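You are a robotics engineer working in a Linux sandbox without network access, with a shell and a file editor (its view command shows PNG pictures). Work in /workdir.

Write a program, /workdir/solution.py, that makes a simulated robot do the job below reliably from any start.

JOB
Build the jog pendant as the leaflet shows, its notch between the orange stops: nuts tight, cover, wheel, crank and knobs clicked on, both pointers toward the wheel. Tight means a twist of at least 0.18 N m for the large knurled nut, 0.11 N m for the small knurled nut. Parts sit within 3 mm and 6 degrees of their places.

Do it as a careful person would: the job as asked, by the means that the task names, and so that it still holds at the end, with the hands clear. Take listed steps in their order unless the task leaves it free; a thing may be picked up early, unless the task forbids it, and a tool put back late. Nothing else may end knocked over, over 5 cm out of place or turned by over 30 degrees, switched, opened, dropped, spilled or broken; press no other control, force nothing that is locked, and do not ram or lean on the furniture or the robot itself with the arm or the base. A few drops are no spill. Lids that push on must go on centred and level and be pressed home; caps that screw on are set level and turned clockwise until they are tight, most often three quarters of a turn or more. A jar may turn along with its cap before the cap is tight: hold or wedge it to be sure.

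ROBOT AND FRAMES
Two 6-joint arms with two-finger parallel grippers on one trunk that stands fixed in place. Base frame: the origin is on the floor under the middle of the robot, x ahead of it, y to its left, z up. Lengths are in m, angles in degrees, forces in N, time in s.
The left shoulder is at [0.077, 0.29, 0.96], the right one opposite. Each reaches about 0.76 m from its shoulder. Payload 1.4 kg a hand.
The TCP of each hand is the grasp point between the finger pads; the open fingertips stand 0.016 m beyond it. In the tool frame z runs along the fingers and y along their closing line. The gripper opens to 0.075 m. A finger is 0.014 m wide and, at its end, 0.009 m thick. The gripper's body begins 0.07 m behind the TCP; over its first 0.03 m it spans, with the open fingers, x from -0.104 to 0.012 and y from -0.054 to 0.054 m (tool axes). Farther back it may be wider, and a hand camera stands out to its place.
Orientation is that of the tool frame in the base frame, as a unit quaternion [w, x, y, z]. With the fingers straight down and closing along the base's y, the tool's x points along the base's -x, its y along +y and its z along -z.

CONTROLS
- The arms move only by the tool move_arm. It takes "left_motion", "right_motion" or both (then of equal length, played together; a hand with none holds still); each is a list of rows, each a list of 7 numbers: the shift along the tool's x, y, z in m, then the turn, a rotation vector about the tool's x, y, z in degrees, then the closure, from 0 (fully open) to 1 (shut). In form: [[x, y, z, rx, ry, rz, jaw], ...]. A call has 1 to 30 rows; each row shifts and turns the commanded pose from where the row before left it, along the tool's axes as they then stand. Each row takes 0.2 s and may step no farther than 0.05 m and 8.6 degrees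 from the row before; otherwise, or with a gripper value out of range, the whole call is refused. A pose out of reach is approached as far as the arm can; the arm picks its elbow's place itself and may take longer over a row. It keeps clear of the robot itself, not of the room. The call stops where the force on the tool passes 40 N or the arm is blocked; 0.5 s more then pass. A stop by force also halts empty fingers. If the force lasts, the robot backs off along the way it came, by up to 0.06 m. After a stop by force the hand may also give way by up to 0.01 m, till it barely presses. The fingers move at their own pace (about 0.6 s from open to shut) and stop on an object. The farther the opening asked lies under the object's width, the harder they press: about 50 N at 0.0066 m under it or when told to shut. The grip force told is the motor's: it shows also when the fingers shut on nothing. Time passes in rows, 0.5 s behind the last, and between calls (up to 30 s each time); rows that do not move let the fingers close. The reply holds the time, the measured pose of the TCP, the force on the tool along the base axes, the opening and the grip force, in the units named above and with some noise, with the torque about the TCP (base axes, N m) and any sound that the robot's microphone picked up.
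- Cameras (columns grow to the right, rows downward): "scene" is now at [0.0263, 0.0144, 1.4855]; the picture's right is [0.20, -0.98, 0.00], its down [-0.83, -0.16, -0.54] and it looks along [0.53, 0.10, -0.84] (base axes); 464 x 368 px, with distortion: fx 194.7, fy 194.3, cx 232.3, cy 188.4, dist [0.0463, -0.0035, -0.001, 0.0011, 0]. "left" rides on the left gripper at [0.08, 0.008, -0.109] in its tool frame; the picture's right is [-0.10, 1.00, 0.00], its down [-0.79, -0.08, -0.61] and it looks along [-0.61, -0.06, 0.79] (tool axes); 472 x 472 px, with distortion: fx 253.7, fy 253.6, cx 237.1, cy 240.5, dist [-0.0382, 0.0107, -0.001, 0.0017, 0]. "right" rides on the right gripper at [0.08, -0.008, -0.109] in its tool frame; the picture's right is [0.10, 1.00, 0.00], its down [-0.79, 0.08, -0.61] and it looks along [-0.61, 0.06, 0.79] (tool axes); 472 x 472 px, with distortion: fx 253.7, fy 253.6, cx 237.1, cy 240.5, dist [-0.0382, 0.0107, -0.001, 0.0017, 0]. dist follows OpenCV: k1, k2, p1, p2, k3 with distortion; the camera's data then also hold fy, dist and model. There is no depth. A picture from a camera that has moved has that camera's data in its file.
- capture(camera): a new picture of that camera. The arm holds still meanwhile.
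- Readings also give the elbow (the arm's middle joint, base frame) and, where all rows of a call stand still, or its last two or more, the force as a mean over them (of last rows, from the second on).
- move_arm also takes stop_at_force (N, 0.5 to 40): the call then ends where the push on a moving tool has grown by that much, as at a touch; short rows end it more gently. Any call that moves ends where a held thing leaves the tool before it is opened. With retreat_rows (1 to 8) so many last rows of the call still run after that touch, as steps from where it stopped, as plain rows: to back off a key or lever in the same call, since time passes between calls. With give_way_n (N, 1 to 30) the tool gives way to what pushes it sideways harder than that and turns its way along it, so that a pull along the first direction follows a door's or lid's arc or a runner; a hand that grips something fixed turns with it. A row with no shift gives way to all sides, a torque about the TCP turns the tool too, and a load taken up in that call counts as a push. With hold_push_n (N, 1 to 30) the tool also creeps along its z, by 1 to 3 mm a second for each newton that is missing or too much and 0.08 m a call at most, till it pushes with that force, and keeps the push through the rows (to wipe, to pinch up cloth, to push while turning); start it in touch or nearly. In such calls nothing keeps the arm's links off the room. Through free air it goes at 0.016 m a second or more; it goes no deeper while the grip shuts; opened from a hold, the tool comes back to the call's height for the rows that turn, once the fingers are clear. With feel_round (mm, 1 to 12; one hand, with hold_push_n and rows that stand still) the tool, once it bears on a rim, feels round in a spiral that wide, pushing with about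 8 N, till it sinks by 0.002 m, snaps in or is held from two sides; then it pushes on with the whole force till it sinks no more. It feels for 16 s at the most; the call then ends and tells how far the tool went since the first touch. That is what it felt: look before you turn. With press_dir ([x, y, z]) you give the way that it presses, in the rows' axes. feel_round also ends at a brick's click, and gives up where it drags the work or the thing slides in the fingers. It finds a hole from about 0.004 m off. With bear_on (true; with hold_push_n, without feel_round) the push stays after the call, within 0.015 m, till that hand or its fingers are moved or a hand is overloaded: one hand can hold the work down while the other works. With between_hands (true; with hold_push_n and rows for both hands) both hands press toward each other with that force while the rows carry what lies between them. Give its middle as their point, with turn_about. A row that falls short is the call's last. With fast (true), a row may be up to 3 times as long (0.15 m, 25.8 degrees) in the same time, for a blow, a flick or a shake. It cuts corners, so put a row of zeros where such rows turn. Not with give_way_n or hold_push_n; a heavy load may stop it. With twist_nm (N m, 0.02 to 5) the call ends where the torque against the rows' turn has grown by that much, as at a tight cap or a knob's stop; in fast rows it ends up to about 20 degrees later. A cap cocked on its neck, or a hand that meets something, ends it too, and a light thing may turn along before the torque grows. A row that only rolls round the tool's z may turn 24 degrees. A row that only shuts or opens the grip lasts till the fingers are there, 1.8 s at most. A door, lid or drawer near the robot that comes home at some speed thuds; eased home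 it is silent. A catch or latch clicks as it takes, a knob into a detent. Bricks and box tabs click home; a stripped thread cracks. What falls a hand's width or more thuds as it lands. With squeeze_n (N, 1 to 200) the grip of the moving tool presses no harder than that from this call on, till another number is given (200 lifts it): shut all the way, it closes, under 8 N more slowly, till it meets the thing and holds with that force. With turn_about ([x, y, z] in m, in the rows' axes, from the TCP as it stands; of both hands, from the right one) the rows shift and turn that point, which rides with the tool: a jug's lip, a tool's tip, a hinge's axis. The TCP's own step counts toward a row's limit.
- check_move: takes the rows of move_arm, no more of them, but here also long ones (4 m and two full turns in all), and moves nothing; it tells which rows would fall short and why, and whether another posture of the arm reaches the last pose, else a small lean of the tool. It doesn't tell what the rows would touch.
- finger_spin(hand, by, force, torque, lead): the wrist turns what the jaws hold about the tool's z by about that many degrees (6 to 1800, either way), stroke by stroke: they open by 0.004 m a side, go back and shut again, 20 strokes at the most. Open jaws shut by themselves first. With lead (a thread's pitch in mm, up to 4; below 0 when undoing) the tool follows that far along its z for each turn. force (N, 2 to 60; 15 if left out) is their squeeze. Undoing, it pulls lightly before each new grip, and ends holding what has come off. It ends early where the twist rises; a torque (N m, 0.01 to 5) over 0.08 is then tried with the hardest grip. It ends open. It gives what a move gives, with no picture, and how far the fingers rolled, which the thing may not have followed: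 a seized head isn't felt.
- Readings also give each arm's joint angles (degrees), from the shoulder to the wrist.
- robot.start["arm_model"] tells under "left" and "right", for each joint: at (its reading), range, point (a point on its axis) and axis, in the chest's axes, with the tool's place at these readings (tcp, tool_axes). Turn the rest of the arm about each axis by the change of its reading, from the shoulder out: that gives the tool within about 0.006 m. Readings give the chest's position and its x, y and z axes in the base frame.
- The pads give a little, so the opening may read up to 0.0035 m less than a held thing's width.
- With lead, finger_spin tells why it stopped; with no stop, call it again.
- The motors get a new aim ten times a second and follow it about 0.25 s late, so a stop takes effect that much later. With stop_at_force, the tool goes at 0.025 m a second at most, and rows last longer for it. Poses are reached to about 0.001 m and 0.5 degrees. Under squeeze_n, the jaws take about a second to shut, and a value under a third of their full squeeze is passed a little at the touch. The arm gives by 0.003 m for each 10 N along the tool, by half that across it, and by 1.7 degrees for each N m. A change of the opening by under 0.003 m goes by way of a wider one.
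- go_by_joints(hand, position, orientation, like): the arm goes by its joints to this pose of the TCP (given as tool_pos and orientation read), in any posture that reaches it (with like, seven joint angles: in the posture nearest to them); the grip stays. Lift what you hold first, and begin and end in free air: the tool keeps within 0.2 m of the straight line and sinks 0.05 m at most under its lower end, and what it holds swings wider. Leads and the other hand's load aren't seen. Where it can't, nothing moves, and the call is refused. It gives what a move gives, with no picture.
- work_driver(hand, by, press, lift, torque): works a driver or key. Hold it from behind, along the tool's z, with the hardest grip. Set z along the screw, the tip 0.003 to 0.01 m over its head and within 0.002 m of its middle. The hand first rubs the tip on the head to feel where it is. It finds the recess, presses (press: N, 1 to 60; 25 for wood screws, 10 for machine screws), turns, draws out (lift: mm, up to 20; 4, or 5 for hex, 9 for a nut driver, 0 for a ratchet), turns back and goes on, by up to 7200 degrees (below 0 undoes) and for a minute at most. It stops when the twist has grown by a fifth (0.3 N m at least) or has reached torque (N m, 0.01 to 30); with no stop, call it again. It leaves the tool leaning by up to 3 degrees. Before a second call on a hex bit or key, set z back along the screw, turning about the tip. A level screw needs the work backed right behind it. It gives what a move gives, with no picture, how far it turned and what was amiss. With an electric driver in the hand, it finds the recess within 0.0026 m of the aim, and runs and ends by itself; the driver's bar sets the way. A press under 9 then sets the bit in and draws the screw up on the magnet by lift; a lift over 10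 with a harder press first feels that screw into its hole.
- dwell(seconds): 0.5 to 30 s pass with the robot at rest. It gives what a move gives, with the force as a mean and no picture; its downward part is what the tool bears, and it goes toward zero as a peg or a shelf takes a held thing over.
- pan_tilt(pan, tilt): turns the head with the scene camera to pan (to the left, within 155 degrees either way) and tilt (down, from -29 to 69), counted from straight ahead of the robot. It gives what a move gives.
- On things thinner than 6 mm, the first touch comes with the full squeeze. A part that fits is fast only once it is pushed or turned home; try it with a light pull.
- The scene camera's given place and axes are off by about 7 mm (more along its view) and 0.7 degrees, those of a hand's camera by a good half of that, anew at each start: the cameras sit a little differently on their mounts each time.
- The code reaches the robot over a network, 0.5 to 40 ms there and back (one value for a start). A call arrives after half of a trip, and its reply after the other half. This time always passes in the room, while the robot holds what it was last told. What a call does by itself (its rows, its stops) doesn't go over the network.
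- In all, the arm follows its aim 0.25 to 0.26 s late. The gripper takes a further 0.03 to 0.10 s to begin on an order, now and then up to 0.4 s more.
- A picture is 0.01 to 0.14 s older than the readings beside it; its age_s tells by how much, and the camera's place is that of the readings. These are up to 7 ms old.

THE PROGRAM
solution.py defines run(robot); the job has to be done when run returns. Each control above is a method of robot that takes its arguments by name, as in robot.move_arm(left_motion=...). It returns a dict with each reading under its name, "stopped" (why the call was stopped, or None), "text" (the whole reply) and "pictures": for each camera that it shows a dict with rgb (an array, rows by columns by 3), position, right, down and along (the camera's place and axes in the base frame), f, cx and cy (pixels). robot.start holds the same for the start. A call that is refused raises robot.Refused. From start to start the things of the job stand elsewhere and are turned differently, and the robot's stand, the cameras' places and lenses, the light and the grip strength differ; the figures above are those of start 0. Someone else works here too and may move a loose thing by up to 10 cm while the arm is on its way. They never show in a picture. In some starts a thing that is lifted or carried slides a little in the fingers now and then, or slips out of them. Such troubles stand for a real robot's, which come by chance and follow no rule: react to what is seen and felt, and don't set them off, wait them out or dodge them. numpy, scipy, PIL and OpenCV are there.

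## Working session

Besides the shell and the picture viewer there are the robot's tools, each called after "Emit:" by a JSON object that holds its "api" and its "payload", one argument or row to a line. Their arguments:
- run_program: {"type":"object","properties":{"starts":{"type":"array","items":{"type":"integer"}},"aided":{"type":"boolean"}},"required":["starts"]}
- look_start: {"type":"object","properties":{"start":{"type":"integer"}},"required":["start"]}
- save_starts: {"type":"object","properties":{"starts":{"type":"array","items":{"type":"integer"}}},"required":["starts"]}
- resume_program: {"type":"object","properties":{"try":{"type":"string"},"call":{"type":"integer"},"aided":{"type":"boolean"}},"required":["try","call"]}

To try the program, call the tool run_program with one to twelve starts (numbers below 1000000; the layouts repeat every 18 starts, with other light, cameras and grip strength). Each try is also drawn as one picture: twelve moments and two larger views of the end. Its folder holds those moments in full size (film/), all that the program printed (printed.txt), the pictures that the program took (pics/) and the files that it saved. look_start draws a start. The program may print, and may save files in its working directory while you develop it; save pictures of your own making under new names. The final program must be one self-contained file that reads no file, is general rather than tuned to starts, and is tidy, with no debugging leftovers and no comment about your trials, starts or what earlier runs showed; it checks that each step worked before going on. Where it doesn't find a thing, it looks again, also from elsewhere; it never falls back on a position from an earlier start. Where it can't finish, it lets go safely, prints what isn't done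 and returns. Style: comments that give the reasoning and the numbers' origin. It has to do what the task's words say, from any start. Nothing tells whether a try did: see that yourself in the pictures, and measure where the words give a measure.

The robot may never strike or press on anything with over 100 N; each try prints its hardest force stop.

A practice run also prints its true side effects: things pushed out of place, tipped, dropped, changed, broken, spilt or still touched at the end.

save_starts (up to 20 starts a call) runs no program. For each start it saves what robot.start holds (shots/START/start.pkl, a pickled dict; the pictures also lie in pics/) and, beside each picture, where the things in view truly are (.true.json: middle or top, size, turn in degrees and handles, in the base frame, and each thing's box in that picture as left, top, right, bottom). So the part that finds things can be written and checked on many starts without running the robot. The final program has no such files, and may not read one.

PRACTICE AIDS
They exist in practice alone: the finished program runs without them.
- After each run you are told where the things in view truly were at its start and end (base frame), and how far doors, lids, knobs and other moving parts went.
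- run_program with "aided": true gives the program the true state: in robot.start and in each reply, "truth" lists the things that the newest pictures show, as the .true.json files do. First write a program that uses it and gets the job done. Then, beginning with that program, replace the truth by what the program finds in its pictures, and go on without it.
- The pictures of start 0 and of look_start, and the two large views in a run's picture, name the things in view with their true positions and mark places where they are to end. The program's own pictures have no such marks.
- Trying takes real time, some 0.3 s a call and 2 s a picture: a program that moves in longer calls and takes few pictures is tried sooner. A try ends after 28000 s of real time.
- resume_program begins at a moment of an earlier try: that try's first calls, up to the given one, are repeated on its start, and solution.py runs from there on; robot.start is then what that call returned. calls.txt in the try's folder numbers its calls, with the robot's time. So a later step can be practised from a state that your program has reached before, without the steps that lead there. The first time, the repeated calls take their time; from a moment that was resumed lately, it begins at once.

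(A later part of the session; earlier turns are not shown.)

```bash
cd /workdir; sed -n 286,342p src/h_job.py; cat src/f_bench.py
```

```text
        The heights are those commanded. The arm is soft: it bears down with 0.5 N for each mm that it is held up.
        """
        arm, turn = errand.arm, yaw_of(inv(self.place_of(seat)) @ errand.goal)
        height, clicks = seat.entries[0] + 12, self.link.clicks

        def measure():
            return self.offset(arm, seat, turn)

        def home(miss):
            return self.link.clicks > clicks if seat.clicks else self.is_home(arm, seat, miss)

        self.travel(arm, shifted(errand.goal, Z * height) @ inv(arm.hold))
        for entry, floor in zip(seat.entries, [entry + 3 for entry in seat.entries[1:]] + [-7]):
            for hop, farther in enumerate(AIMS):
                aim = np.r_[farther * unit(self.sight_of(arm)[:2]), 0, 0, 0, 0]
                if hop % 5 == 0:
                    height = entry + 3 - self.descend(arm, lambda: measure() + aim, height, entry + 3, arm.hold)[2]
                else:
                    arm.creep((mend + aim) * (1, 1, 0, 1, 1, 1) + (0, 0, 2, 0, 0, 0), -Z * 7, about=arm.hold)
                    height = entry + 3
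                arm.creep(Z * (entry - 4 - height), pace=1)
                height = max(floor, entry - 11.5)
                arm.creep(Z * (height - entry + 4))
                miss = measure()
                dbg("landed", seat.name, hop, miss, arm.push())
                mend = 0.5 * (miss + aim) - aim     # half of where it lands is chance
                entered = entry > 6 and -miss[2] < entry - 3        # less than that is within the error of a picture
                if entered and height > floor:
                    arm.creep(Z * (floor - height))
                    height, miss = floor, measure()
                    dbg("entered", seat.name, hop, miss, arm.push())
                if entered and (floor > 0 or home(miss)):
                    break
                if floor < 0 and (entered or home(miss) or hop % 3 == 2 and np.linalg.norm(miss[:2] + aim[:2]) < 3.5):
                    if home(self.shove(arm, seat, measure, miss + aim, clicks)):
                        break
                arm.creep(Z * (entry + 8 - height))
                height = entry + 8
            else:
                raise Trouble(f"the {seat.name} does not go into its place")
        return turn

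    def two_views(self, arm, target):
        """A picture from where the hand is, and one from well round to the side."""
        first = self.look(arm)
        turn = wrap(yaw_of(arm.tool() @ pose(yaw=180)) - arm.bearing(target))
        return [first] + self.look_at(arm, target, 185, [turn - 70 if turn > 0 else turn + 70], above=12)

    def measure_seated(self, views, thing, place):
        """The thing's pose as the views show it near its place, as a miss, and how well they show it."""
        self.follow_assembly(views[-1])
        thing.T = place
        quality = self.refit(views[::-1], thing, spread(2, 2, 3, 4, 4, 4), 4).quality
        thing.T = trued(views, thing, self.bodies(thing))
        dbg("seated", thing.kind.name, quality, gap(thing.T, place), thing.T[:3, 3], [v.anchored for v in views], view=views[-1])
        return gap(thing.T, place), quality


# ---------------------------------------------------------------------------
# The bench: what lies where, and moving over it.
# ---------------------------------------------------------------------------

EXTENT = (-220, -500), (350, 500)       # the part of the bench, round the cradle, that the arms can reach


class Bench:
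    def __init__(self, robot):
        self.link = Link(robot)
        self.arms = [Arm(self.link, side) for side in ("left", "right")]
        self.cradle = Thing(CRADLE, pose())
        self.cradle.fixed = True
        self.things = [self.cradle]
        self.room = None        # a map of the distance from what is known to be free of walls and the leaflet
        self.mat = None         # the points of a grid at which the mat showed
        self.edges = None       # its lowest and highest x and y
        self.last_goal = None   # the arm that moved last, and where to
        self.shunned = []       # such pairs that led to trouble, each with a cost

    def bodies(self, *but):
        return [thing.body for thing in self.things if thing not in but]

    def loose(self, kind):
        return [thing for thing in self.things if thing.kind is kind and not thing.fixed]

    def missing(self):
        return [kind for kind in LOOSE_KINDS
                for _ in range(kind.count - sum(thing.kind is kind for thing in self.things))]

    # --- Looking

    def look(self, arm):
        """A picture, with its camera's pose tied to the cradle where enough of that shows."""
        arm.drift = pose()
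        view, tool, covariance = arm.view(), arm.tool(), arm.uncertainty()
        if arm.held:
            arm.held.T = tool @ arm.hold
        fixed = [thing for thing in self.things if thing.fixed]
        bodies, doubt = self.bodies(*fixed), np.sqrt(np.trace(covariance[:3, :3]))
        if len(view.edges([thing.body for thing in fixed], bodies)[0]) > 50:
            fit = locate([view], CRADLE.shape, [pose()], np.linalg.inv(covariance), 2 * doubt + 2, bodies, mean=pose(),
                         search=10 if len(arm.sightings) < 6 else 5, riders=[thing.body for thing in fixed[1:]])
            if fit.quality > 0.44:
                view.anchored = True
                if not arm.held and all(np.abs(q - arm.joints()).max() > 8 for q, _, _ in arm.sightings):
                    arm.learn(inv(tool) @ fit.T, fit.information)
                view.cam = inv(fit.T) @ view.cam
                arm.drift = inv(fit.T) @ tool @ inv(arm.tool())
            dbg("look", arm.side, fit=fit, off=gap(view.cam @ inv(arm.mount), tool), quiet=True)
        dbg("look ", view=view, quiet=True)
        if arm.held:
            arm.held.T = arm.tool() @ arm.hold
        return view

    def vantage(self, arm, target, distance, turn=0.0, above=18.0):
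        """A pose from which the camera sees the target that many degrees above the fingers, or None.

        As far as reach and room demand it, the hand leans, turns less, or keeps off the side of the bench.
        """
        sight = rot(Y * above) @ unit(Z * TIP - arm.mount[:3, 3])
        options = itertools.product((0, 10, 20, 30, 40), (1, 0.5, 0), (0, 30, 60, 90))
        for lean, share, aside in sorted(options, key=lambda option: np.dot(option, (1 / 12, -2, 1 / 25))):
            R = hand_pose(Z, arm.bearing(target) + share * turn, lean)[:3, :3]
            tool = pose(target - Y * aside * np.sign(target[1]) - R @ (distance * sight + arm.mount[:3, 3]), R)
            if self.overshoot(tool, arm.opening()) < 0 and self.misgivings(arm, tool) < 10 and \
                    self.clearance(self.hand(arm, tool)) > 15 and arm.solve(tool) is not None:
                return tool
        return None

    def look_at(self, arm, target, distance, turns, above=18.0):
        views, last = [], None
        for turn in turns:
            tool = self.vantage(arm, target, distance, turn, above)
            if tool is not None and (last is None or np.linalg.norm(gap(tool, last)) > 10):
                self.travel(arm, tool)
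                views.append(self.look(arm))
                last = tool
        return views

    def find_cradle(self):
        """Make the cradle the origin. The hands start a good 0.2 m over the bench, and the head looks at it."""
        head = told_camera(self.link.state["pictures"]["scene"])
        for arm in self.arms:
            start = arm.tool()
            aim = apply(head, Z * (start[2, 3] - 220 - head[2, 3]) / head[2, 2])
            for x, y in ((-150, 0), (-270, 0), (-200, 130), (-200, -130), (-50, 0)):
                lookouts = [hand_pose((aim[0] + x - 2 * lean, aim[1] + y, start[2, 3]), 0, lean) for lean in (0, 15, 30)]
                for lookout in [T for T in lookouts if arm.solve(T) is not None][:1]:
                    self.clear_way(arm)
                    arm.move(lookout)
                    fit = find_cradle(arm.view())
                    dbg("cradle", fit.quality, fit.T[:3, 3], tilt_of(fit.T))
                    if fit.quality > 0.4:
                        seen = inv(arm.tool()) @ fit.T
                        for each in self.arms:
                            each.base = inv(pose(fit.T[:3, 3], yaw=yaw_of(fit.T)))
                        arm.learn(seen, fit.information)
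                        return
        raise Trouble("the cradle was not found")

    def calibrate(self, arm):
        """Learn the arm's errors from views of the cradle, and return these."""
        views, outward = [], 1 if arm.side == "left" else -1
        for x, distance, turn in ((0, 330, 0), (-20, 270, 0), (20, 260, -45), (0, 250, 45), (-30, 230, 90), (50, 230, 0)):
            tool = self.vantage(arm, X * x, distance, outward * turn)
            if tool is None:
                continue
            self.travel(arm, tool)
            if not views:
                arm.measure_mount()
            if not arm.sightings:
                fit = find_cradle(arm.view())
                if fit.quality < 0.4:
                    continue
                arm.learn(inv(arm.tool()) @ fit.T, fit.information)
            views.append(self.look(arm))
        if len(arm.sightings) < 3:
            raise Trouble(f"the {arm.side} hand's camera did not get a good sight of the cradle")
        return views

    def note_mat(self, views):
        """Where the mat shows, the bench is free of walls and the leaflet; so is the floor between it and the robot."""
        plan = Plan(views, *EXTENT)
        region, (x, y) = plan.mat_region(), np.moveaxis(plan.grid, -1, 0)
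        self.mat = plan.grid[::6, ::6][region[::6, ::6]]
        self.edges = plan.grid[region].min(axis=0), plan.grid[region].max(axis=0)
        free = np.maximum.accumulate(region[::-1])[::-1]
        free |= (x < x[region].min()) & (y < self.arms[0].shoulder[1] + 90)
        self.room = cv2.distanceTransform(np.uint8(~free), cv2.DIST_L2, 5) * Plan.CELL

    def outside(self, points):
        """How far the points lie outside the free room, seen from above."""
        cells = np.clip((points[..., :2] - EXTENT[0]) / Plan.CELL, 0, np.array(self.room.shape) - 1).astype(int)
        return self.room[cells[..., 0], cells[..., 1]]

    def survey(self, shift=(0, 0), turn=0.0, floors=(0,)):
        """Look over the whole mat, each arm over its own side, and take stock."""
        views = []
        for arm, side in zip(self.arms, (1, -1)):
            if len(arm.sightings) < 3:
                views += self.calibrate(arm)
                self.note_mat(views)
            for x, y in ((150, 60), (-30, 90), (-30, 210), (150, 190), (140, 310), (-30, 320)):
                views += self.look_at(arm, vec(x + shift[0], side * y + shift[1], 0), 260, [turn - side * 15])
                if y > 150:
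                    self.note_mat(views)
        self.take_stock(views, *EXTENT, floors)

    def take_stock(self, views, low, high, floors=(0,)):
        """Forget the things that the views show to be gone, and add the missing ones that they show."""
        for thing in [thing for thing in self.things if not thing.fixed and not any(a.held is thing for a in self.arms)]:
            bodies = self.bodies(thing)
            good = best_views(views, thing.kind, thing.T, bodies, 2, least=0.6)
            if good and not locate(good, thing.kind.shape, [thing.T], PROPPED, 6, bodies).plausible:
                dbg("gone", thing.kind.name, thing.middle)
                self.things.remove(thing)
        if self.missing() and views:
            plan = Plan(views, low, high)
            # Things may overhang the mat's edge, but those on the leaflet beyond it are only drawings.
            plan.region = (self.outside(plan.grid) < 25) & (plan.grid[..., 0] > self.edges[0][0] - 30)
            found = identify(plan, self.missing(), self.things, floors)
            self.things += found
            dbg("found", *[f"{t.kind.name[-5:]} {t.quality:.2f}" for t in found], "| missing", *[k.name for k in self.missing()])

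    # --- Keeping clear

    def hand(self, arm, tool):
        """Points on the gripper and on what it holds, were the tool there."""
        points = hand_points(arm.opening())
        if arm.held:
            points = np.vstack([points, apply(arm.hold, arm.held.kind.skin)])
        return apply(tool, points)

    def clearance(self, points, *but):
        """How far the points stay from the things, up to 30 mm."""
        least, low = 30.0, points[points[:, 2] < 130]
        for thing in self.things:
            if thing not in but and not any(arm.held is thing for arm in self.arms):
                local = (low - thing.T[:3, 3]) @ thing.T[:3, :3]
                local = local[((local > thing.kind.shape.low - least) & (local < thing.kind.shape.high + least)).all(axis=1)]
                if len(local):
                    least = min(least, thing.kind.shape.distance(local).min())
        return least

    def overshoot(self, tool, opening):
        """How far the hand and wrist would stand out of the room they are allowed."""
        if self.room is None:
            return -1.0
        points = apply(tool, np.vstack([BULK, finger_points(round(opening))]))
        # The leaflet leans back; but the tray of the machine to the right, which is 140 mm higher than
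        # the bench, begins within 30 mm of the mat.
        allowed = np.minimum(15 + 0.25 * points[:, 2], 60)
        right = points[:, 1] < self.edges[0][1]
        allowed[right] = np.where(points[right, 2] < 165, 20, np.where(points[right, 0] < 50, 200, 20))
        # The wall is 65 mm left of the mat, and the wrist's motors stand out by 85 mm toward it.
        wall = max(points[:, 1].max(), apply(tool, WRIST)[1] + 80) - (self.edges[1][1] + 45)
        return max((self.outside(points) - allowed).max(), wall)

    def misgivings(self, arm, tool):
        """The cost of working where, and as, this arm has met trouble before."""
        return sum(cost for other, T, cost in self.shunned if other is arm and
                   np.linalg.norm(gap(T, tool)[:2]) < 20 + cost and np.linalg.norm(gap(T, tool)[3:]) < 8 + cost / 2)

    def clear_way(self, arm):
        """Park the other arm, high up before its shoulder."""
        for other in self.arms:
            if other is not arm:
                self.park(other)

    def park(self, arm):
        other_side = 0 if arm.side == "left" else -40
        rest = arm.base @ hand_pose(arm.pivots[0] + arm.errors[6:] + (170, other_side, 30))
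        if np.linalg.norm(arm.tool()[:3, 3] - rest[:3, 3]) > 40:
            if arm.sightings:
                self.travel(arm, rest, alone=False)
            else:
                arm.move(rest)

    def raised(self, arm, tool, level, inward):
        """The pose lifted till hand and load are at that level and drawn off the bench's sides, with its joint angles."""
        sideways = np.clip(tool[1, 3], inward - 360, 360 - inward) - tool[1, 3] if inward else 0
        return arm.within_reach(shifted(tool, vec(0, sideways, max(0.0, level - self.hand(arm, tool)[:, 2].min()))))

    def travel(self, arm, goal, alone=True):
        """Up, over and down to the goal, no higher than needed: what slips out then falls least."""
        if alone:
            self.clear_way(arm)
        start, options, self.last_goal = arm.tool(), [], (arm, goal)
        limit = max(0, *[self.overshoot(T, arm.opening()) for T in (start, goal)]) + 5
        for level, inward in itertools.product((20, 35, 50, 70, 90, 120, 175), (0, 110)):
            ends, q = zip(*[self.raised(arm, T, level, inward) for T in (start, goal)])
            way = [pose(ends[0][:3, 3] + t * (ends[1] - ends[0])[:3, 3], arm.model(q[0] + t * (q[1] - q[0]))[0][:3, :3])
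                   for t in np.linspace(0, 1, int(np.linalg.norm(gap(*ends)) / 12) + 2)]
            above = [self.raised(arm, T, level, 0)[0] for T in (start, goal)]
            way += [nudged(a, gap(b, a) * t) for a, b in zip(above, ends) for t in (0, 0.25, 0.5, 0.75) if inward]
            fault = max(max(12 - self.clearance(self.hand(arm, T)), self.overshoot(T, arm.opening()) - limit) for T in way)
            options.append((fault, [above[0], *ends, above[1], goal]))
            if fault < 0:
                break
        stops = min(options, key=lambda option: option[0])[1]
        for last, T in zip([start] + stops, stops):
            if np.linalg.norm(gap(T, last)) > 1:
                arm.move(T, pace=28.0 if arm.held else 40.0)
```

```bash
cd /workdir; cat src/e_arm.py src/g_plan.py
```

```text
# ---------------------------------------------------------------------------
# The arms.
# ---------------------------------------------------------------------------

DOWN = np.diag([-1.0, 1.0, -1.0])     # fingers straight down, closing along the base's y
FULL_OPENING = 75.0
TIP = 17.3      # the fingertips touch 1.3 mm beyond the 16 mm of their outline


class Trouble(Exception):
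    """A step cannot be done the way it was tried."""


class Bump(Trouble):
    """The arm met something in what was taken for free air."""


def hand_pose(p, yaw=0.0, lean=0.0):
    """A tool pose with the fingers down, turned by yaw, their tips leaning away from the camera."""
    return pose(p, rot(Z * yaw) @ rot(-Y * lean) @ DOWN)


def finger_shape(side):
    """One finger (inner face at y = 0) in the tool's frame, with the edges of its outline."""
    def mirrored(*points):
        return [(x, side * y, z) for x, y, z in points]
    s = Shape()
    inner = mirrored((5.4, 0.1, 16), (-5.4, 0.1, 16), (-16.95, 0, 3), (-42.3, 1.7, -25))
    outer = mirrored((5.4, 0.1, 16), (5.4, 2.85, 16), (5.7, 7.55, -11.3), (5.85, 21.5, -45))
    for chain in (inner, outer):
        for a, b in zip(chain, chain[1:]):
            s.line(a, b)
    s.solid(inner[:3] + outer[1:3] + mirrored((-5.4, 2.85, 16), (5.7, 0, -11.3), (-30, 0.5, -11.3), (-30, 7.5, -11.3)))
    s.solid(mirrored(*[(x, y, z) for z, back, thick in ((-11.3, -30, 7.55), (-70, -83, 32))
                       for x in (5.9, back) for y in (0.5, thick)]))
    return s


FINGERS = {side: finger_shape(side) for side in (-1, 1)}
PALM = Shape()
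PALM.box(-104, 13, -75, 75, -140, -58, edges=False)


def fingers_at(opening):
    return [(FINGERS[side], pose(Y * side * opening / 2)) for side in FINGERS]


@functools.lru_cache(maxsize=None)
def finger_points(opening):
    """Points on the fingers, close together near the tips."""
    points = []
    # To the touch a finger is bulkier than it looks: a stack of blocks, each given by its end, back and thickness.
    for end, back, thick in ((TIP, -7, 9), (5, -34, 11), (-11, -62, 20), (-40, -90, 30)):
        xs, ys = (np.linspace(a, b, int((b - a) / (5.5 - end / 7) + 1.5)) for a, b in ((back, 7), (0, thick)))
        for (x, y), side in itertools.product(itertools.product(xs, ys), (-1, 1)):
            rim = x in xs[[0, -1]] and y in ys[[0, -1]]
            points += [(x, side * (opening / 2 + y), end - up) for up in ((0, 4, 8) if rim else (0,))]
    return np.array(points)


WRIST = vec(-45, 0, -166)     # where the last two joints' axes meet, by the arm's model
BODY = np.vstack([grid(np.linspace(-104, 12, 11), np.linspace(-54, 54, 10), [-70]),
                  grid((-104, -60), (-65, 0, 65), (-100, -130))])
# What has to stay off the walls besides the fingers: the gripper's body, the camera and the wrist.
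BULK = np.vstack([BODY, grid((35, 60, 80, 100), (-35, 0, 35), (-100, -135)),
                  [WRIST + (x, y, z) for x, y in ((60, 0), (-60, 0), (0, 60), (0, -60)) for z in (0, -75)]])
# What may meet things on the bench besides the fingers. The camera's housing is not told, so it is taken large.
UNDERSIDE = np.vstack([BODY, grid(np.linspace(20, 108, 9), np.linspace(-40, 40, 8), [-93]),
                       grid([108], np.linspace(-40, 40, 8), (-105, -117, -129, -141))])


def hand_points(opening):
    return np.vstack([UNDERSIDE, finger_points(round(opening))])


class Link:
    """The robot, with its newest readings."""

    def __init__(self, robot):
        self.robot, self.state = robot, dict(robot.start)
        self.clicks = 0     # how many parts are clicked on, by the sounds so far

    def call(self, name, **arguments):
        try:
            reply = getattr(self.robot, name)(**arguments)
        except self.robot.Refused as refusal:
            raise Trouble(f"{name} was refused: {refusal}") from None
        self.state.update(reply)
        heard = str(reply.get("heard"))
        self.clicks += heard.count("snap") - heard.count("pop")
        return reply


def told_camera(picture):
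    return pose(1000 * vec(*picture["position"]),
                Rotation.from_matrix(np.array([picture[k] for k in ("right", "down", "along")]).T).as_matrix())


class Arm:
    """One arm, commanded in true poses of the cradle's frame.

    The readings are off by several degrees, which is modelled as an offset for each joint and a shift
    of the arm's foot. Both are fitted to pictures that show the cradle.
    """

    JOINTS = [0, 1, 3, 4, 5, 6]       # the third of the seven readings is a dummy
    # The first joint and the foot also take up the error in the first guess of the cradle's pose.
    ERROR_SPREAD = vec(5, 1, 1, 4, 4, 5, 40, 40, 30)
    PLAY = vec(0.15, 0.1, 0.12, 0.3, 0.3, 0.3, 0.5, 0.5, 0.5)     # what no such model explains

    def __init__(self, link, side):
        self.link, self.side = link, side
        model, chest = link.state["arm_model"][side], 1000 * vec(*link.state["chest position"])
        self.zero, self.range = (np.array(model[k], float)[self.JOINTS] for k in ("at", "range"))
        self.pivots = 1000 * np.array(model["point"])[self.JOINTS] + chest
        self.axes = unit(np.array(model["axis"], float)[self.JOINTS])
        self.home = pose(1000 * vec(*model["tcp"]) + chest,
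                         Rotation.from_matrix(np.array(model["tool_axes"]).T).as_matrix())
        self.mount = inv(self.home) @ told_camera(link.state["pictures"][side])
        self.base = pose()            # the robot's frame in the cradle's
        self.drift = pose()           # what the newest picture adds to the model, good near where it was taken
        self.errors, self.doubt, self.sightings = np.zeros(9), np.diag(self.ERROR_SPREAD ** 2), []
        self.command = self.joints()  # the joint angles of the pose last asked for, from which rows count
        self.span = FULL_OPENING      # the opening last asked for
        self.held, self.hold = None, None     # the thing in the fingers, and its pose in the tool's frame
        self.width = None             # the width it was gripped at; None once it has slipped out

    def read(self, name):
        return self.link.state[f"{self.side}_{name}"]

    def joints(self):
        return np.array(self.read("joint angles"), float)[self.JOINTS]

    def opening(self):
        return 1000 * self.read("opening")

    @property
    def shoulder(self):
        return apply(self.base, self.pivots[0] + self.errors[6:])

    def bearing(self, point):
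        """The yaw of the line from the shoulder to the point."""
        return np.degrees(np.arctan2(*(point - self.shoulder)[1::-1]))

    def chain(self, q):
        """The tool's pose at these joint angles, with the joints' axes and pivots, in the robot's frame."""
        T, axes, pivots = np.eye(4), [], []
        for axis, pivot, angle in zip(self.axes, self.pivots, q - self.zero):
            axes.append(T[:3, :3] @ axis)
            pivots.append(T[:3, :3] @ pivot + T[:3, 3])
            R = rot(axis * angle)
            T = T @ pose(pivot - R @ pivot, R)
        return T @ self.home, np.array(axes), np.array(pivots)

    def model(self, q):
        """The modelled tool pose, and how each error would move what rides with it at the cradle's origin."""
        T, axes, pivots = self.chain(q + self.errors[:6])
        foot = self.base @ pose(self.errors[6:])
        axes, pivots = axes @ foot[:3, :3].T, apply(foot, pivots)
        return foot @ T, np.block([[np.radians(cross(pivots, axes)).T, foot[:3, :3]], [axes.T, np.zeros((3, 3))]])

    def tool(self):
        return self.drift @ self.model(self.joints())[0]

    def solve(self, T, margin=3.0, leeway=0.0):
        """The joint readings that put the tool truly at T (but for leeway in its roll), or None if out of reach."""
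        low, high = self.range[:, 0] + margin, self.range[:, 1] - margin
        # A nearly straight elbow sags and answers badly; one bent by 150 degrees brings the hand against the body.
        low[2], high[2] = low[2] + 17 + margin, 143 - margin
        goal, weights = inv(self.drift @ self.base @ pose(self.errors[6:])) @ T, vec(1, 1, 1, 5, 5, 5)
        out = goal[:3, 3] - 150 * goal[:3, 2] - self.pivots[0]
        q, last = vec(self.axes[0, 2] * np.degrees(np.arctan2(out[1], out[0])), 45, 70, 50, 90, 0), np.inf
        for k in range(30):
            now, axes, pivots = self.chain(q + self.errors[:6])
            miss = gap(goal, now) * weights
            size = np.linalg.norm(miss)
            if size < 0.02:
                roll = wrap(q[5])
                q[5] = np.clip(roll, low[5], high[5])
                return q if abs(roll - q[5]) <= leeway else None
            if k > 8 and size > 0.9 * last:
                break
            J = np.vstack([np.radians(cross(axes, now[:3, 3] - pivots)).T, axes.T]) * weights[:, None]
            step, last = np.linalg.solve(J.T @ J + 0.01 * np.eye(6), J.T @ miss), size
            q = q + step * min(1.0, 45 / np.abs(step).max())
            q[:5] = np.clip(q[:5], low[:5], high[:5])
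        return None

    def uncertainty(self):
        """The covariance of the pose in which the cradle will appear to the camera."""
        J = self.model(self.joints())[1]
        return J @ (self.doubt + np.diag((2 * self.PLAY) ** 2)) @ J.T

    def learn(self, cradle, information):
        """Refit the errors with one more sighting: the cradle's pose in the tool's frame."""
        self.sightings.append((self.joints(), cradle, np.linalg.inv(information / 4 + spread(*[50] * 6))))
        for _ in range(3):
            H = np.diag(1 / self.ERROR_SPREAD ** 2)
            g = -H @ self.errors
            for q, seen, covariance in self.sightings:
                T, J = self.model(q)
                miss, W = gap(pose(), T @ seen), np.linalg.inv(covariance + J * self.PLAY ** 2 @ J.T)
                if len(self.sightings) > 4:
                    W /= 1 + miss @ W @ miss / 30
                H, g = H + J.T @ W @ J, g + J.T @ W @ miss
            self.errors = self.errors + np.linalg.solve(H, g)
        self.doubt = np.linalg.inv(H)

    def view(self):
        picture = self.link.call("capture", camera=self.side)["pictures"][self.side]
        parts = fingers_at(self.opening()) + [(PALM, pose())]
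        return View(picture, self.tool() @ self.mount, [(shape, inv(self.mount) @ T) for shape, T in parts])

    def measure_mount(self):
        """Correct the camera's place on the gripper, which is told to only 4 mm, by the fingers' outlines."""
        information = spread(6, 6, 6, 0.25, 0.25, 0.25)
        for span in (FULL_OPENING, 45, 20):
            self.jaws(span)
            view, tool, fingers = self.view(), self.tool(), fingers_at(span)
            nearer = unit(view.eye - tool[:3, 3])
            starts = best_matches([view], fingers, [shifted(tool, nearer * d) for d in range(-18, 19, 3)], 14,
                                  gripper=False, axes=view.cam)
            fit = max((fit_edges([view], fingers, T, information, reach=6, mean=tool, gripper=False) for T in starts[:4]),
                      key=lambda fit: fit.support)
            if fit.support > 0.5:
                self.mount, information = inv(fit.T) @ view.cam, information + fit.information / 4
            dbg("mount", self.side, self.mount[:3, 3], fit.support, quiet=True)
        self.jaws(FULL_OPENING)

    def row(self, step=None):
        step = pose() if step is None else step
        return [float(v) for v in (*step[:3, 3] / 1000, *rotvec(step[:3, :3]), 1 - self.span / FULL_OPENING)]

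    def send(self, rows, **options):
        """Play the rows; returns why the arm stopped early, or None."""
        for k in range(0, len(rows), 30):
            reply = self.link.call("move_arm", **{f"{self.side}_motion": rows[k:k + 30]}, **options)
            if reply["stopped"]:
                self.command = self.joints()
                self.width = None if "left the tool" in reply["stopped"] else self.width
                return reply["stopped"]
            if "out of reach" in reply["text"]:
                self.settle()
                return "out of reach"
            if "leant on" in reply["text"] and not options:
                return "it leant on something"
        return None

    def settle(self):
        """Command the pose that is read, so that it is known again what the rows count from."""
        with contextlib.suppress(Trouble):      # if that is refused, the last command stands
            joints = self.joints()
            self.link.call("go_by_joints", hand=self.side, position=list(self.read("tool_pos")),
                           orientation=list(self.read("orientation")), like=list(self.read("joint angles")))
            self.command = joints

    def rows_between(self, start, target, pace):
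        """Rows from one set of joint angles to another: straight, turning the way the joints allow, easing in and out."""
        turns = [self.chain(start + t * (target - start))[0] for t in np.linspace(0, 1, 7)]
        a, b = turns[0][:3, 3], turns[-1][:3, 3]
        turn = 6 * max(np.linalg.norm(gap(u, v)[3:]) for u, v in zip(turns, turns[1:]))
        count = int(max(np.linalg.norm(b - a) / pace, turn / min(8.0, pace / 2.5)) - 0.2) + 1
        speeds = np.ones(count) if pace < 4 else np.r_[0.3, 0.7, np.ones(count - 1), 0.6, 0.3, 0.1]
        path = []
        for t in np.r_[0, np.cumsum(speeds) / speeds.sum()]:
            T, p = self.chain(start + t * (target - start))[0], a + t * (b - a)
            # The fingers stand 45 mm off the wrist's axis, so a turn on the spot can take the wrist out of reach.
            straight, by_joints = ((point - self.pivots[0]) * (1, 1, 0) for point in (p, T[:3, 3]))
            excess = max(0.0, np.linalg.norm(straight) - np.linalg.norm(by_joints)) * (turn > 10)
            path.append(pose(p - excess * unit(straight), T[:3, :3]))
        return [self.row(inv(u) @ v) for u, v in zip(path, path[1:])]

    def within_reach(self, goal, most=120):
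        """The pose, drawn toward the middle of the arm's reach as far as needed, with its joint angles."""
        inward = (self.shoulder - goal[:3, 3]) * (1, 1, 0)
        inward = unit(inward) * np.sign(np.linalg.norm(inward) - 350)
        for pull in np.arange(0, np.sqrt(most), 0.7) ** 2:
            q = self.solve(shifted(goal, inward * pull), margin=0.5, leeway=8)
            if q is not None:
                return shifted(goal, inward * pull), q
        raise Trouble(f"the {self.side} arm cannot reach {np.round(goal[:3, 3])}")

    def aimed(self):
        """Where the tool would come to rest in free air under the present command."""
        return self.drift @ self.model(self.command)[0]

    def follow(self, poses, pace, **options):
        """Play rows through the true poses."""
        rows = []
        for goal in poses:
            target = self.within_reach(goal, 12)[1]
            rows += self.rows_between(self.command, target, pace)
            self.command = target
        stopped = self.send(rows, **options)
        if stopped:
            raise (Trouble if "left the tool" in stopped else Bump)(f"the {self.side} arm was stopped: {stopped}")

    def trace(self, poses, **options):
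        """Rows through the true poses without easing; returns why the arm stopped early, or None."""
        rows = []
        for goal in poses:
            target = self.within_reach(goal, 12)[1]
            a, b = self.chain(self.command)[0], self.chain(target)[0]
            step = gap(b, a)
            count = int(np.linalg.norm(step[3:]) / (25 if options.get("fast") else 8.55)) + 1
            path = [nudged(a, step * k / count) for k in range(count + 1)]
            rows += [self.row(inv(u) @ v) for u, v in zip(path, path[1:])]
            self.command = target
        return self.send(rows, **options)

    def move(self, goal, pace=35.0):
        """Move through free air. Friction leaves the arm a millimetre or two off; more than that is mended."""
        for _ in range(3):
            self.follow([goal], pace)
            off = np.linalg.norm(gap(self.tool(), self.aimed())[:3])
            self.command = self.command + (0.3 if off < 6 else 1.0) * (self.joints() - self.command)
            if off < 6:
                return

    def creep(self, *steps, about=None, pace=2.5):
        """Shift (and turn) the command slowly, step by step: only then does the arm keep to within a millimetre of it."""
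        poses, about = [self.aimed()], pose() if about is None else about
        for step in steps:
            poses.append(nudged(poses[-1] @ about, np.r_[step, np.zeros(6 - len(step))]) @ inv(about))
        self.follow(poses[1:], pace)

    def push(self):
        """The force with which the hand bears down, good to 1.5 N."""
        return self.read("contact_force")[2]

    def twist(self):
        """The torque with which the wrist turns clockwise; friction alone accounts for up to 0.1 N m."""
        return self.read("wrist_torque")[2]

    def grips(self):
        return self.span == 0 and self.width is not None and self.opening() > self.width / 2 - 1.5

    def jaws(self, span, **options):
        self.span = float(np.clip(span, 0, FULL_OPENING))
        return self.send([self.row()], **options)


# ---------------------------------------------------------------------------
# Choosing the arm and the grasp that take a thing from where it is to where it should go.
# ---------------------------------------------------------------------------

@dataclasses.dataclass
class Errand:
    """An arm, its tool's pose in the thing's frame, the width gripped, the opening to come with, and the goal."""

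    cost: float
    arm: Arm
    grasp: np.ndarray
    width: float
    opening: float
    rough: bool = False
    goal: np.ndarray = None


def lowest_tip(tool, opening=0.0):
    return apply(tool, [(x, side * (opening / 2 + 9), TIP) for x in (-7, 7) for side in (-1, 1)])[:, 2].min()


def grasps(thing, lean):
    """The grasps with this lean against the thing's own upright: (cost, tool pose in its frame, width)."""
    for tips, width, yaws, cost in thing.kind.grips:
        for yaw in yaws:
            grasp = hand_pose(vec(*tips) + 4 * Z, yaw, lean) @ pose(Z * (4 - TIP))      # about the pads' lower end
            if abs(lean) < 60:
                grasp = shifted(grasp, Z * max(0.0, tips[2] - lowest_tip(grasp)))
            under = 0.3 - lowest_tip(thing.T @ grasp, width + 8)
            if under < 3.5 and (thing.T @ grasp)[2, 2] < -0.5:
                yield cost, shifted(grasp, thing.T[2, :3] * max(0.0, under)), width


class Planner:
    """Weighs up hand poses for one thing. A cost of 1 is a slight drawback, 10 a real risk."""

    def __init__(self, bench, thing):
        self.bench, self.thing, self.known = bench, thing, {}

    def room_for(self, tool, width, gaps):
        """The opening that leaves the most room on both sides of the fingers, and that room."""
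        def room(gap):
            points = apply(tool, hand_points(width + 2 * gap))
            return min(self.bench.clearance(points, self.thing), points[:len(UNDERSIDE), 2].min() + 6)
        shut = room(0) + 1
        return max((min(gap, room(gap), shut), min(width + 2 * gap, FULL_OPENING)) for gap in gaps)

    def effort(self, arm, tool, width, gaps, rise):
        """The cost of working at this pose and of rising from it, with the best opening; None if it can't be."""
        key = (arm.side, width, gaps, *np.round(tool[:3] * (20, 20, 20, 1)).ravel())
            self.known[key] = None
            q = arm.solve(tool, margin=4.0) if abs(wrap(yaw_of(tool @ pose(yaw=180)) - arm.bearing(tool[:3, 3]))) < 135 else None
            if q is not None and arm.solve(shifted(tool, Z * rise), margin=1.0) is not None:
                room, opening = self.room_for(tool, width, gaps)
                overshoot = self.bench.overshoot(tool, opening)
                if room > 0 and overshoot < 10:
                    cost = (q[5] / 100) ** 4 + (q[5] / 150) ** 2 + ((q[4] - 90) / 35) ** 2 + (max(0, 45 - q[2]) / 20) ** 2
                    cost += (max(0, max(gaps) - room) / 2.5) ** 2 + (max(0, overshoot + 5) / 5) ** 2
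                    self.known[key] = cost + self.bench.misgivings(arm, tool), opening

    def best(self, goals, rise, stiffness, rough=False):
        """The cheapest errand to one of the (cost, pose) goals, cheapest first. Leaning by stiffness degrees costs 1."""
        best, upright = None, tilt_of(self.thing.T) < 45
        for lean in sorted([*range(-30, 51, 10), 35, 45] if upright else range(-130, 131, 10), key=abs):
            base, picks = (lean / stiffness) ** 2 if upright else abs(lean) / 30, []
            if best and base >= best.cost:
                break
            for arm, (extra, grasp, width) in itertools.product(self.bench.arms, grasps(self.thing, lean)):
                effort = (rough or extra < ROUGH) and self.effort(arm, self.thing.T @ grasp, width, (3, 4.5, 7), 40)
                if effort:
                    picks.append(Errand(base + extra + effort[0], arm, grasp, width, effort[1], extra >= ROUGH))
            for pick in sorted(picks, key=lambda pick: pick.cost)[:12]:
                for cost, goal in goals:
                    if best and pick.cost + cost >= best.cost:
                        break
                    effort = self.effort(pick.arm, goal @ pick.grasp, pick.width, (2.5,), rise)
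                    if effort and (not best or pick.cost + cost + effort[0] < best.cost):
                        best = dataclasses.replace(pick, cost=pick.cost + cost + effort[0], goal=goal)
        return best

    def onward(self, arm, goals):
        """The cheapest errand to one of the goals for the arm that already holds the thing."""
        grasp, width, errands = inv(arm.hold), arm.width, []
        for cost, goal in goals:
            effort = self.effort(arm, goal @ grasp, width, (4,), 30)
            if effort:
                errands.append(Errand(cost + effort[0], arm, grasp, width, effort[1], goal=goal))
            if len(errands) > 20:
                break
        return min(errands, key=lambda errand: errand.cost, default=None)

    def free_places(self, fitter):
        """Places on the mat from which the arm called fitter can take the thing upright, as (cost, pose), best first."""
        kind, spots, goals = self.thing.kind, self.bench.mat, []
        on_mat_map = cKDTree(spots)
        far = np.linalg.norm(spots - fitter.shoulder[:2], axis=1)
        costs = np.maximum(0, np.maximum(far - 490, 290 - far)) / 15 + np.linalg.norm(spots - self.thing.T[:2, 3], axis=1) / 200
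        others = cKDTree(np.vstack([apply(other.T, other.kind.skin)[:, :2]
                                    for other in self.bench.things if other is not self.thing]))
        inside = np.array([self.bench.clearance(np.array([[*spot, z] for z in (2, 8)]), self.thing) < 1 for spot in spots])
        for yaw in range(0, 360, 15 if kind.radius > 50 else 30):
            corners = apply(pose(yaw=yaw), kind.shape.corners)
            outline = spots[:, None] + np.vstack([halo_of(corners, 0, 30)[:, :2] * share for share in (1, 0.5)])
            free = (others.query(outline)[0].min(axis=1) > (6 if kind.radius > 50 else 14)) & ~inside
            free &= (on_mat_map.query(outline)[0].max(axis=1) < 11) & (costs < 6)
            for k in sorted(np.flatnonzero(free), key=costs.__getitem__)[:12]:
                twist = max(0, abs(wrap(yaw - fitter.bearing(np.r_[spots[k], 0]))) - 95) / 5 + abs(wrap(yaw)) / 180
                goals.append((costs[k] + twist * (kind.turn == 360), pose(np.r_[spots[k], 0], yaw=yaw)))
        return sorted(goals, key=lambda goal: goal[0])

    def aside(self, fitter):
        return self.best(self.free_places(fitter), 30, 20, rough=True)
```

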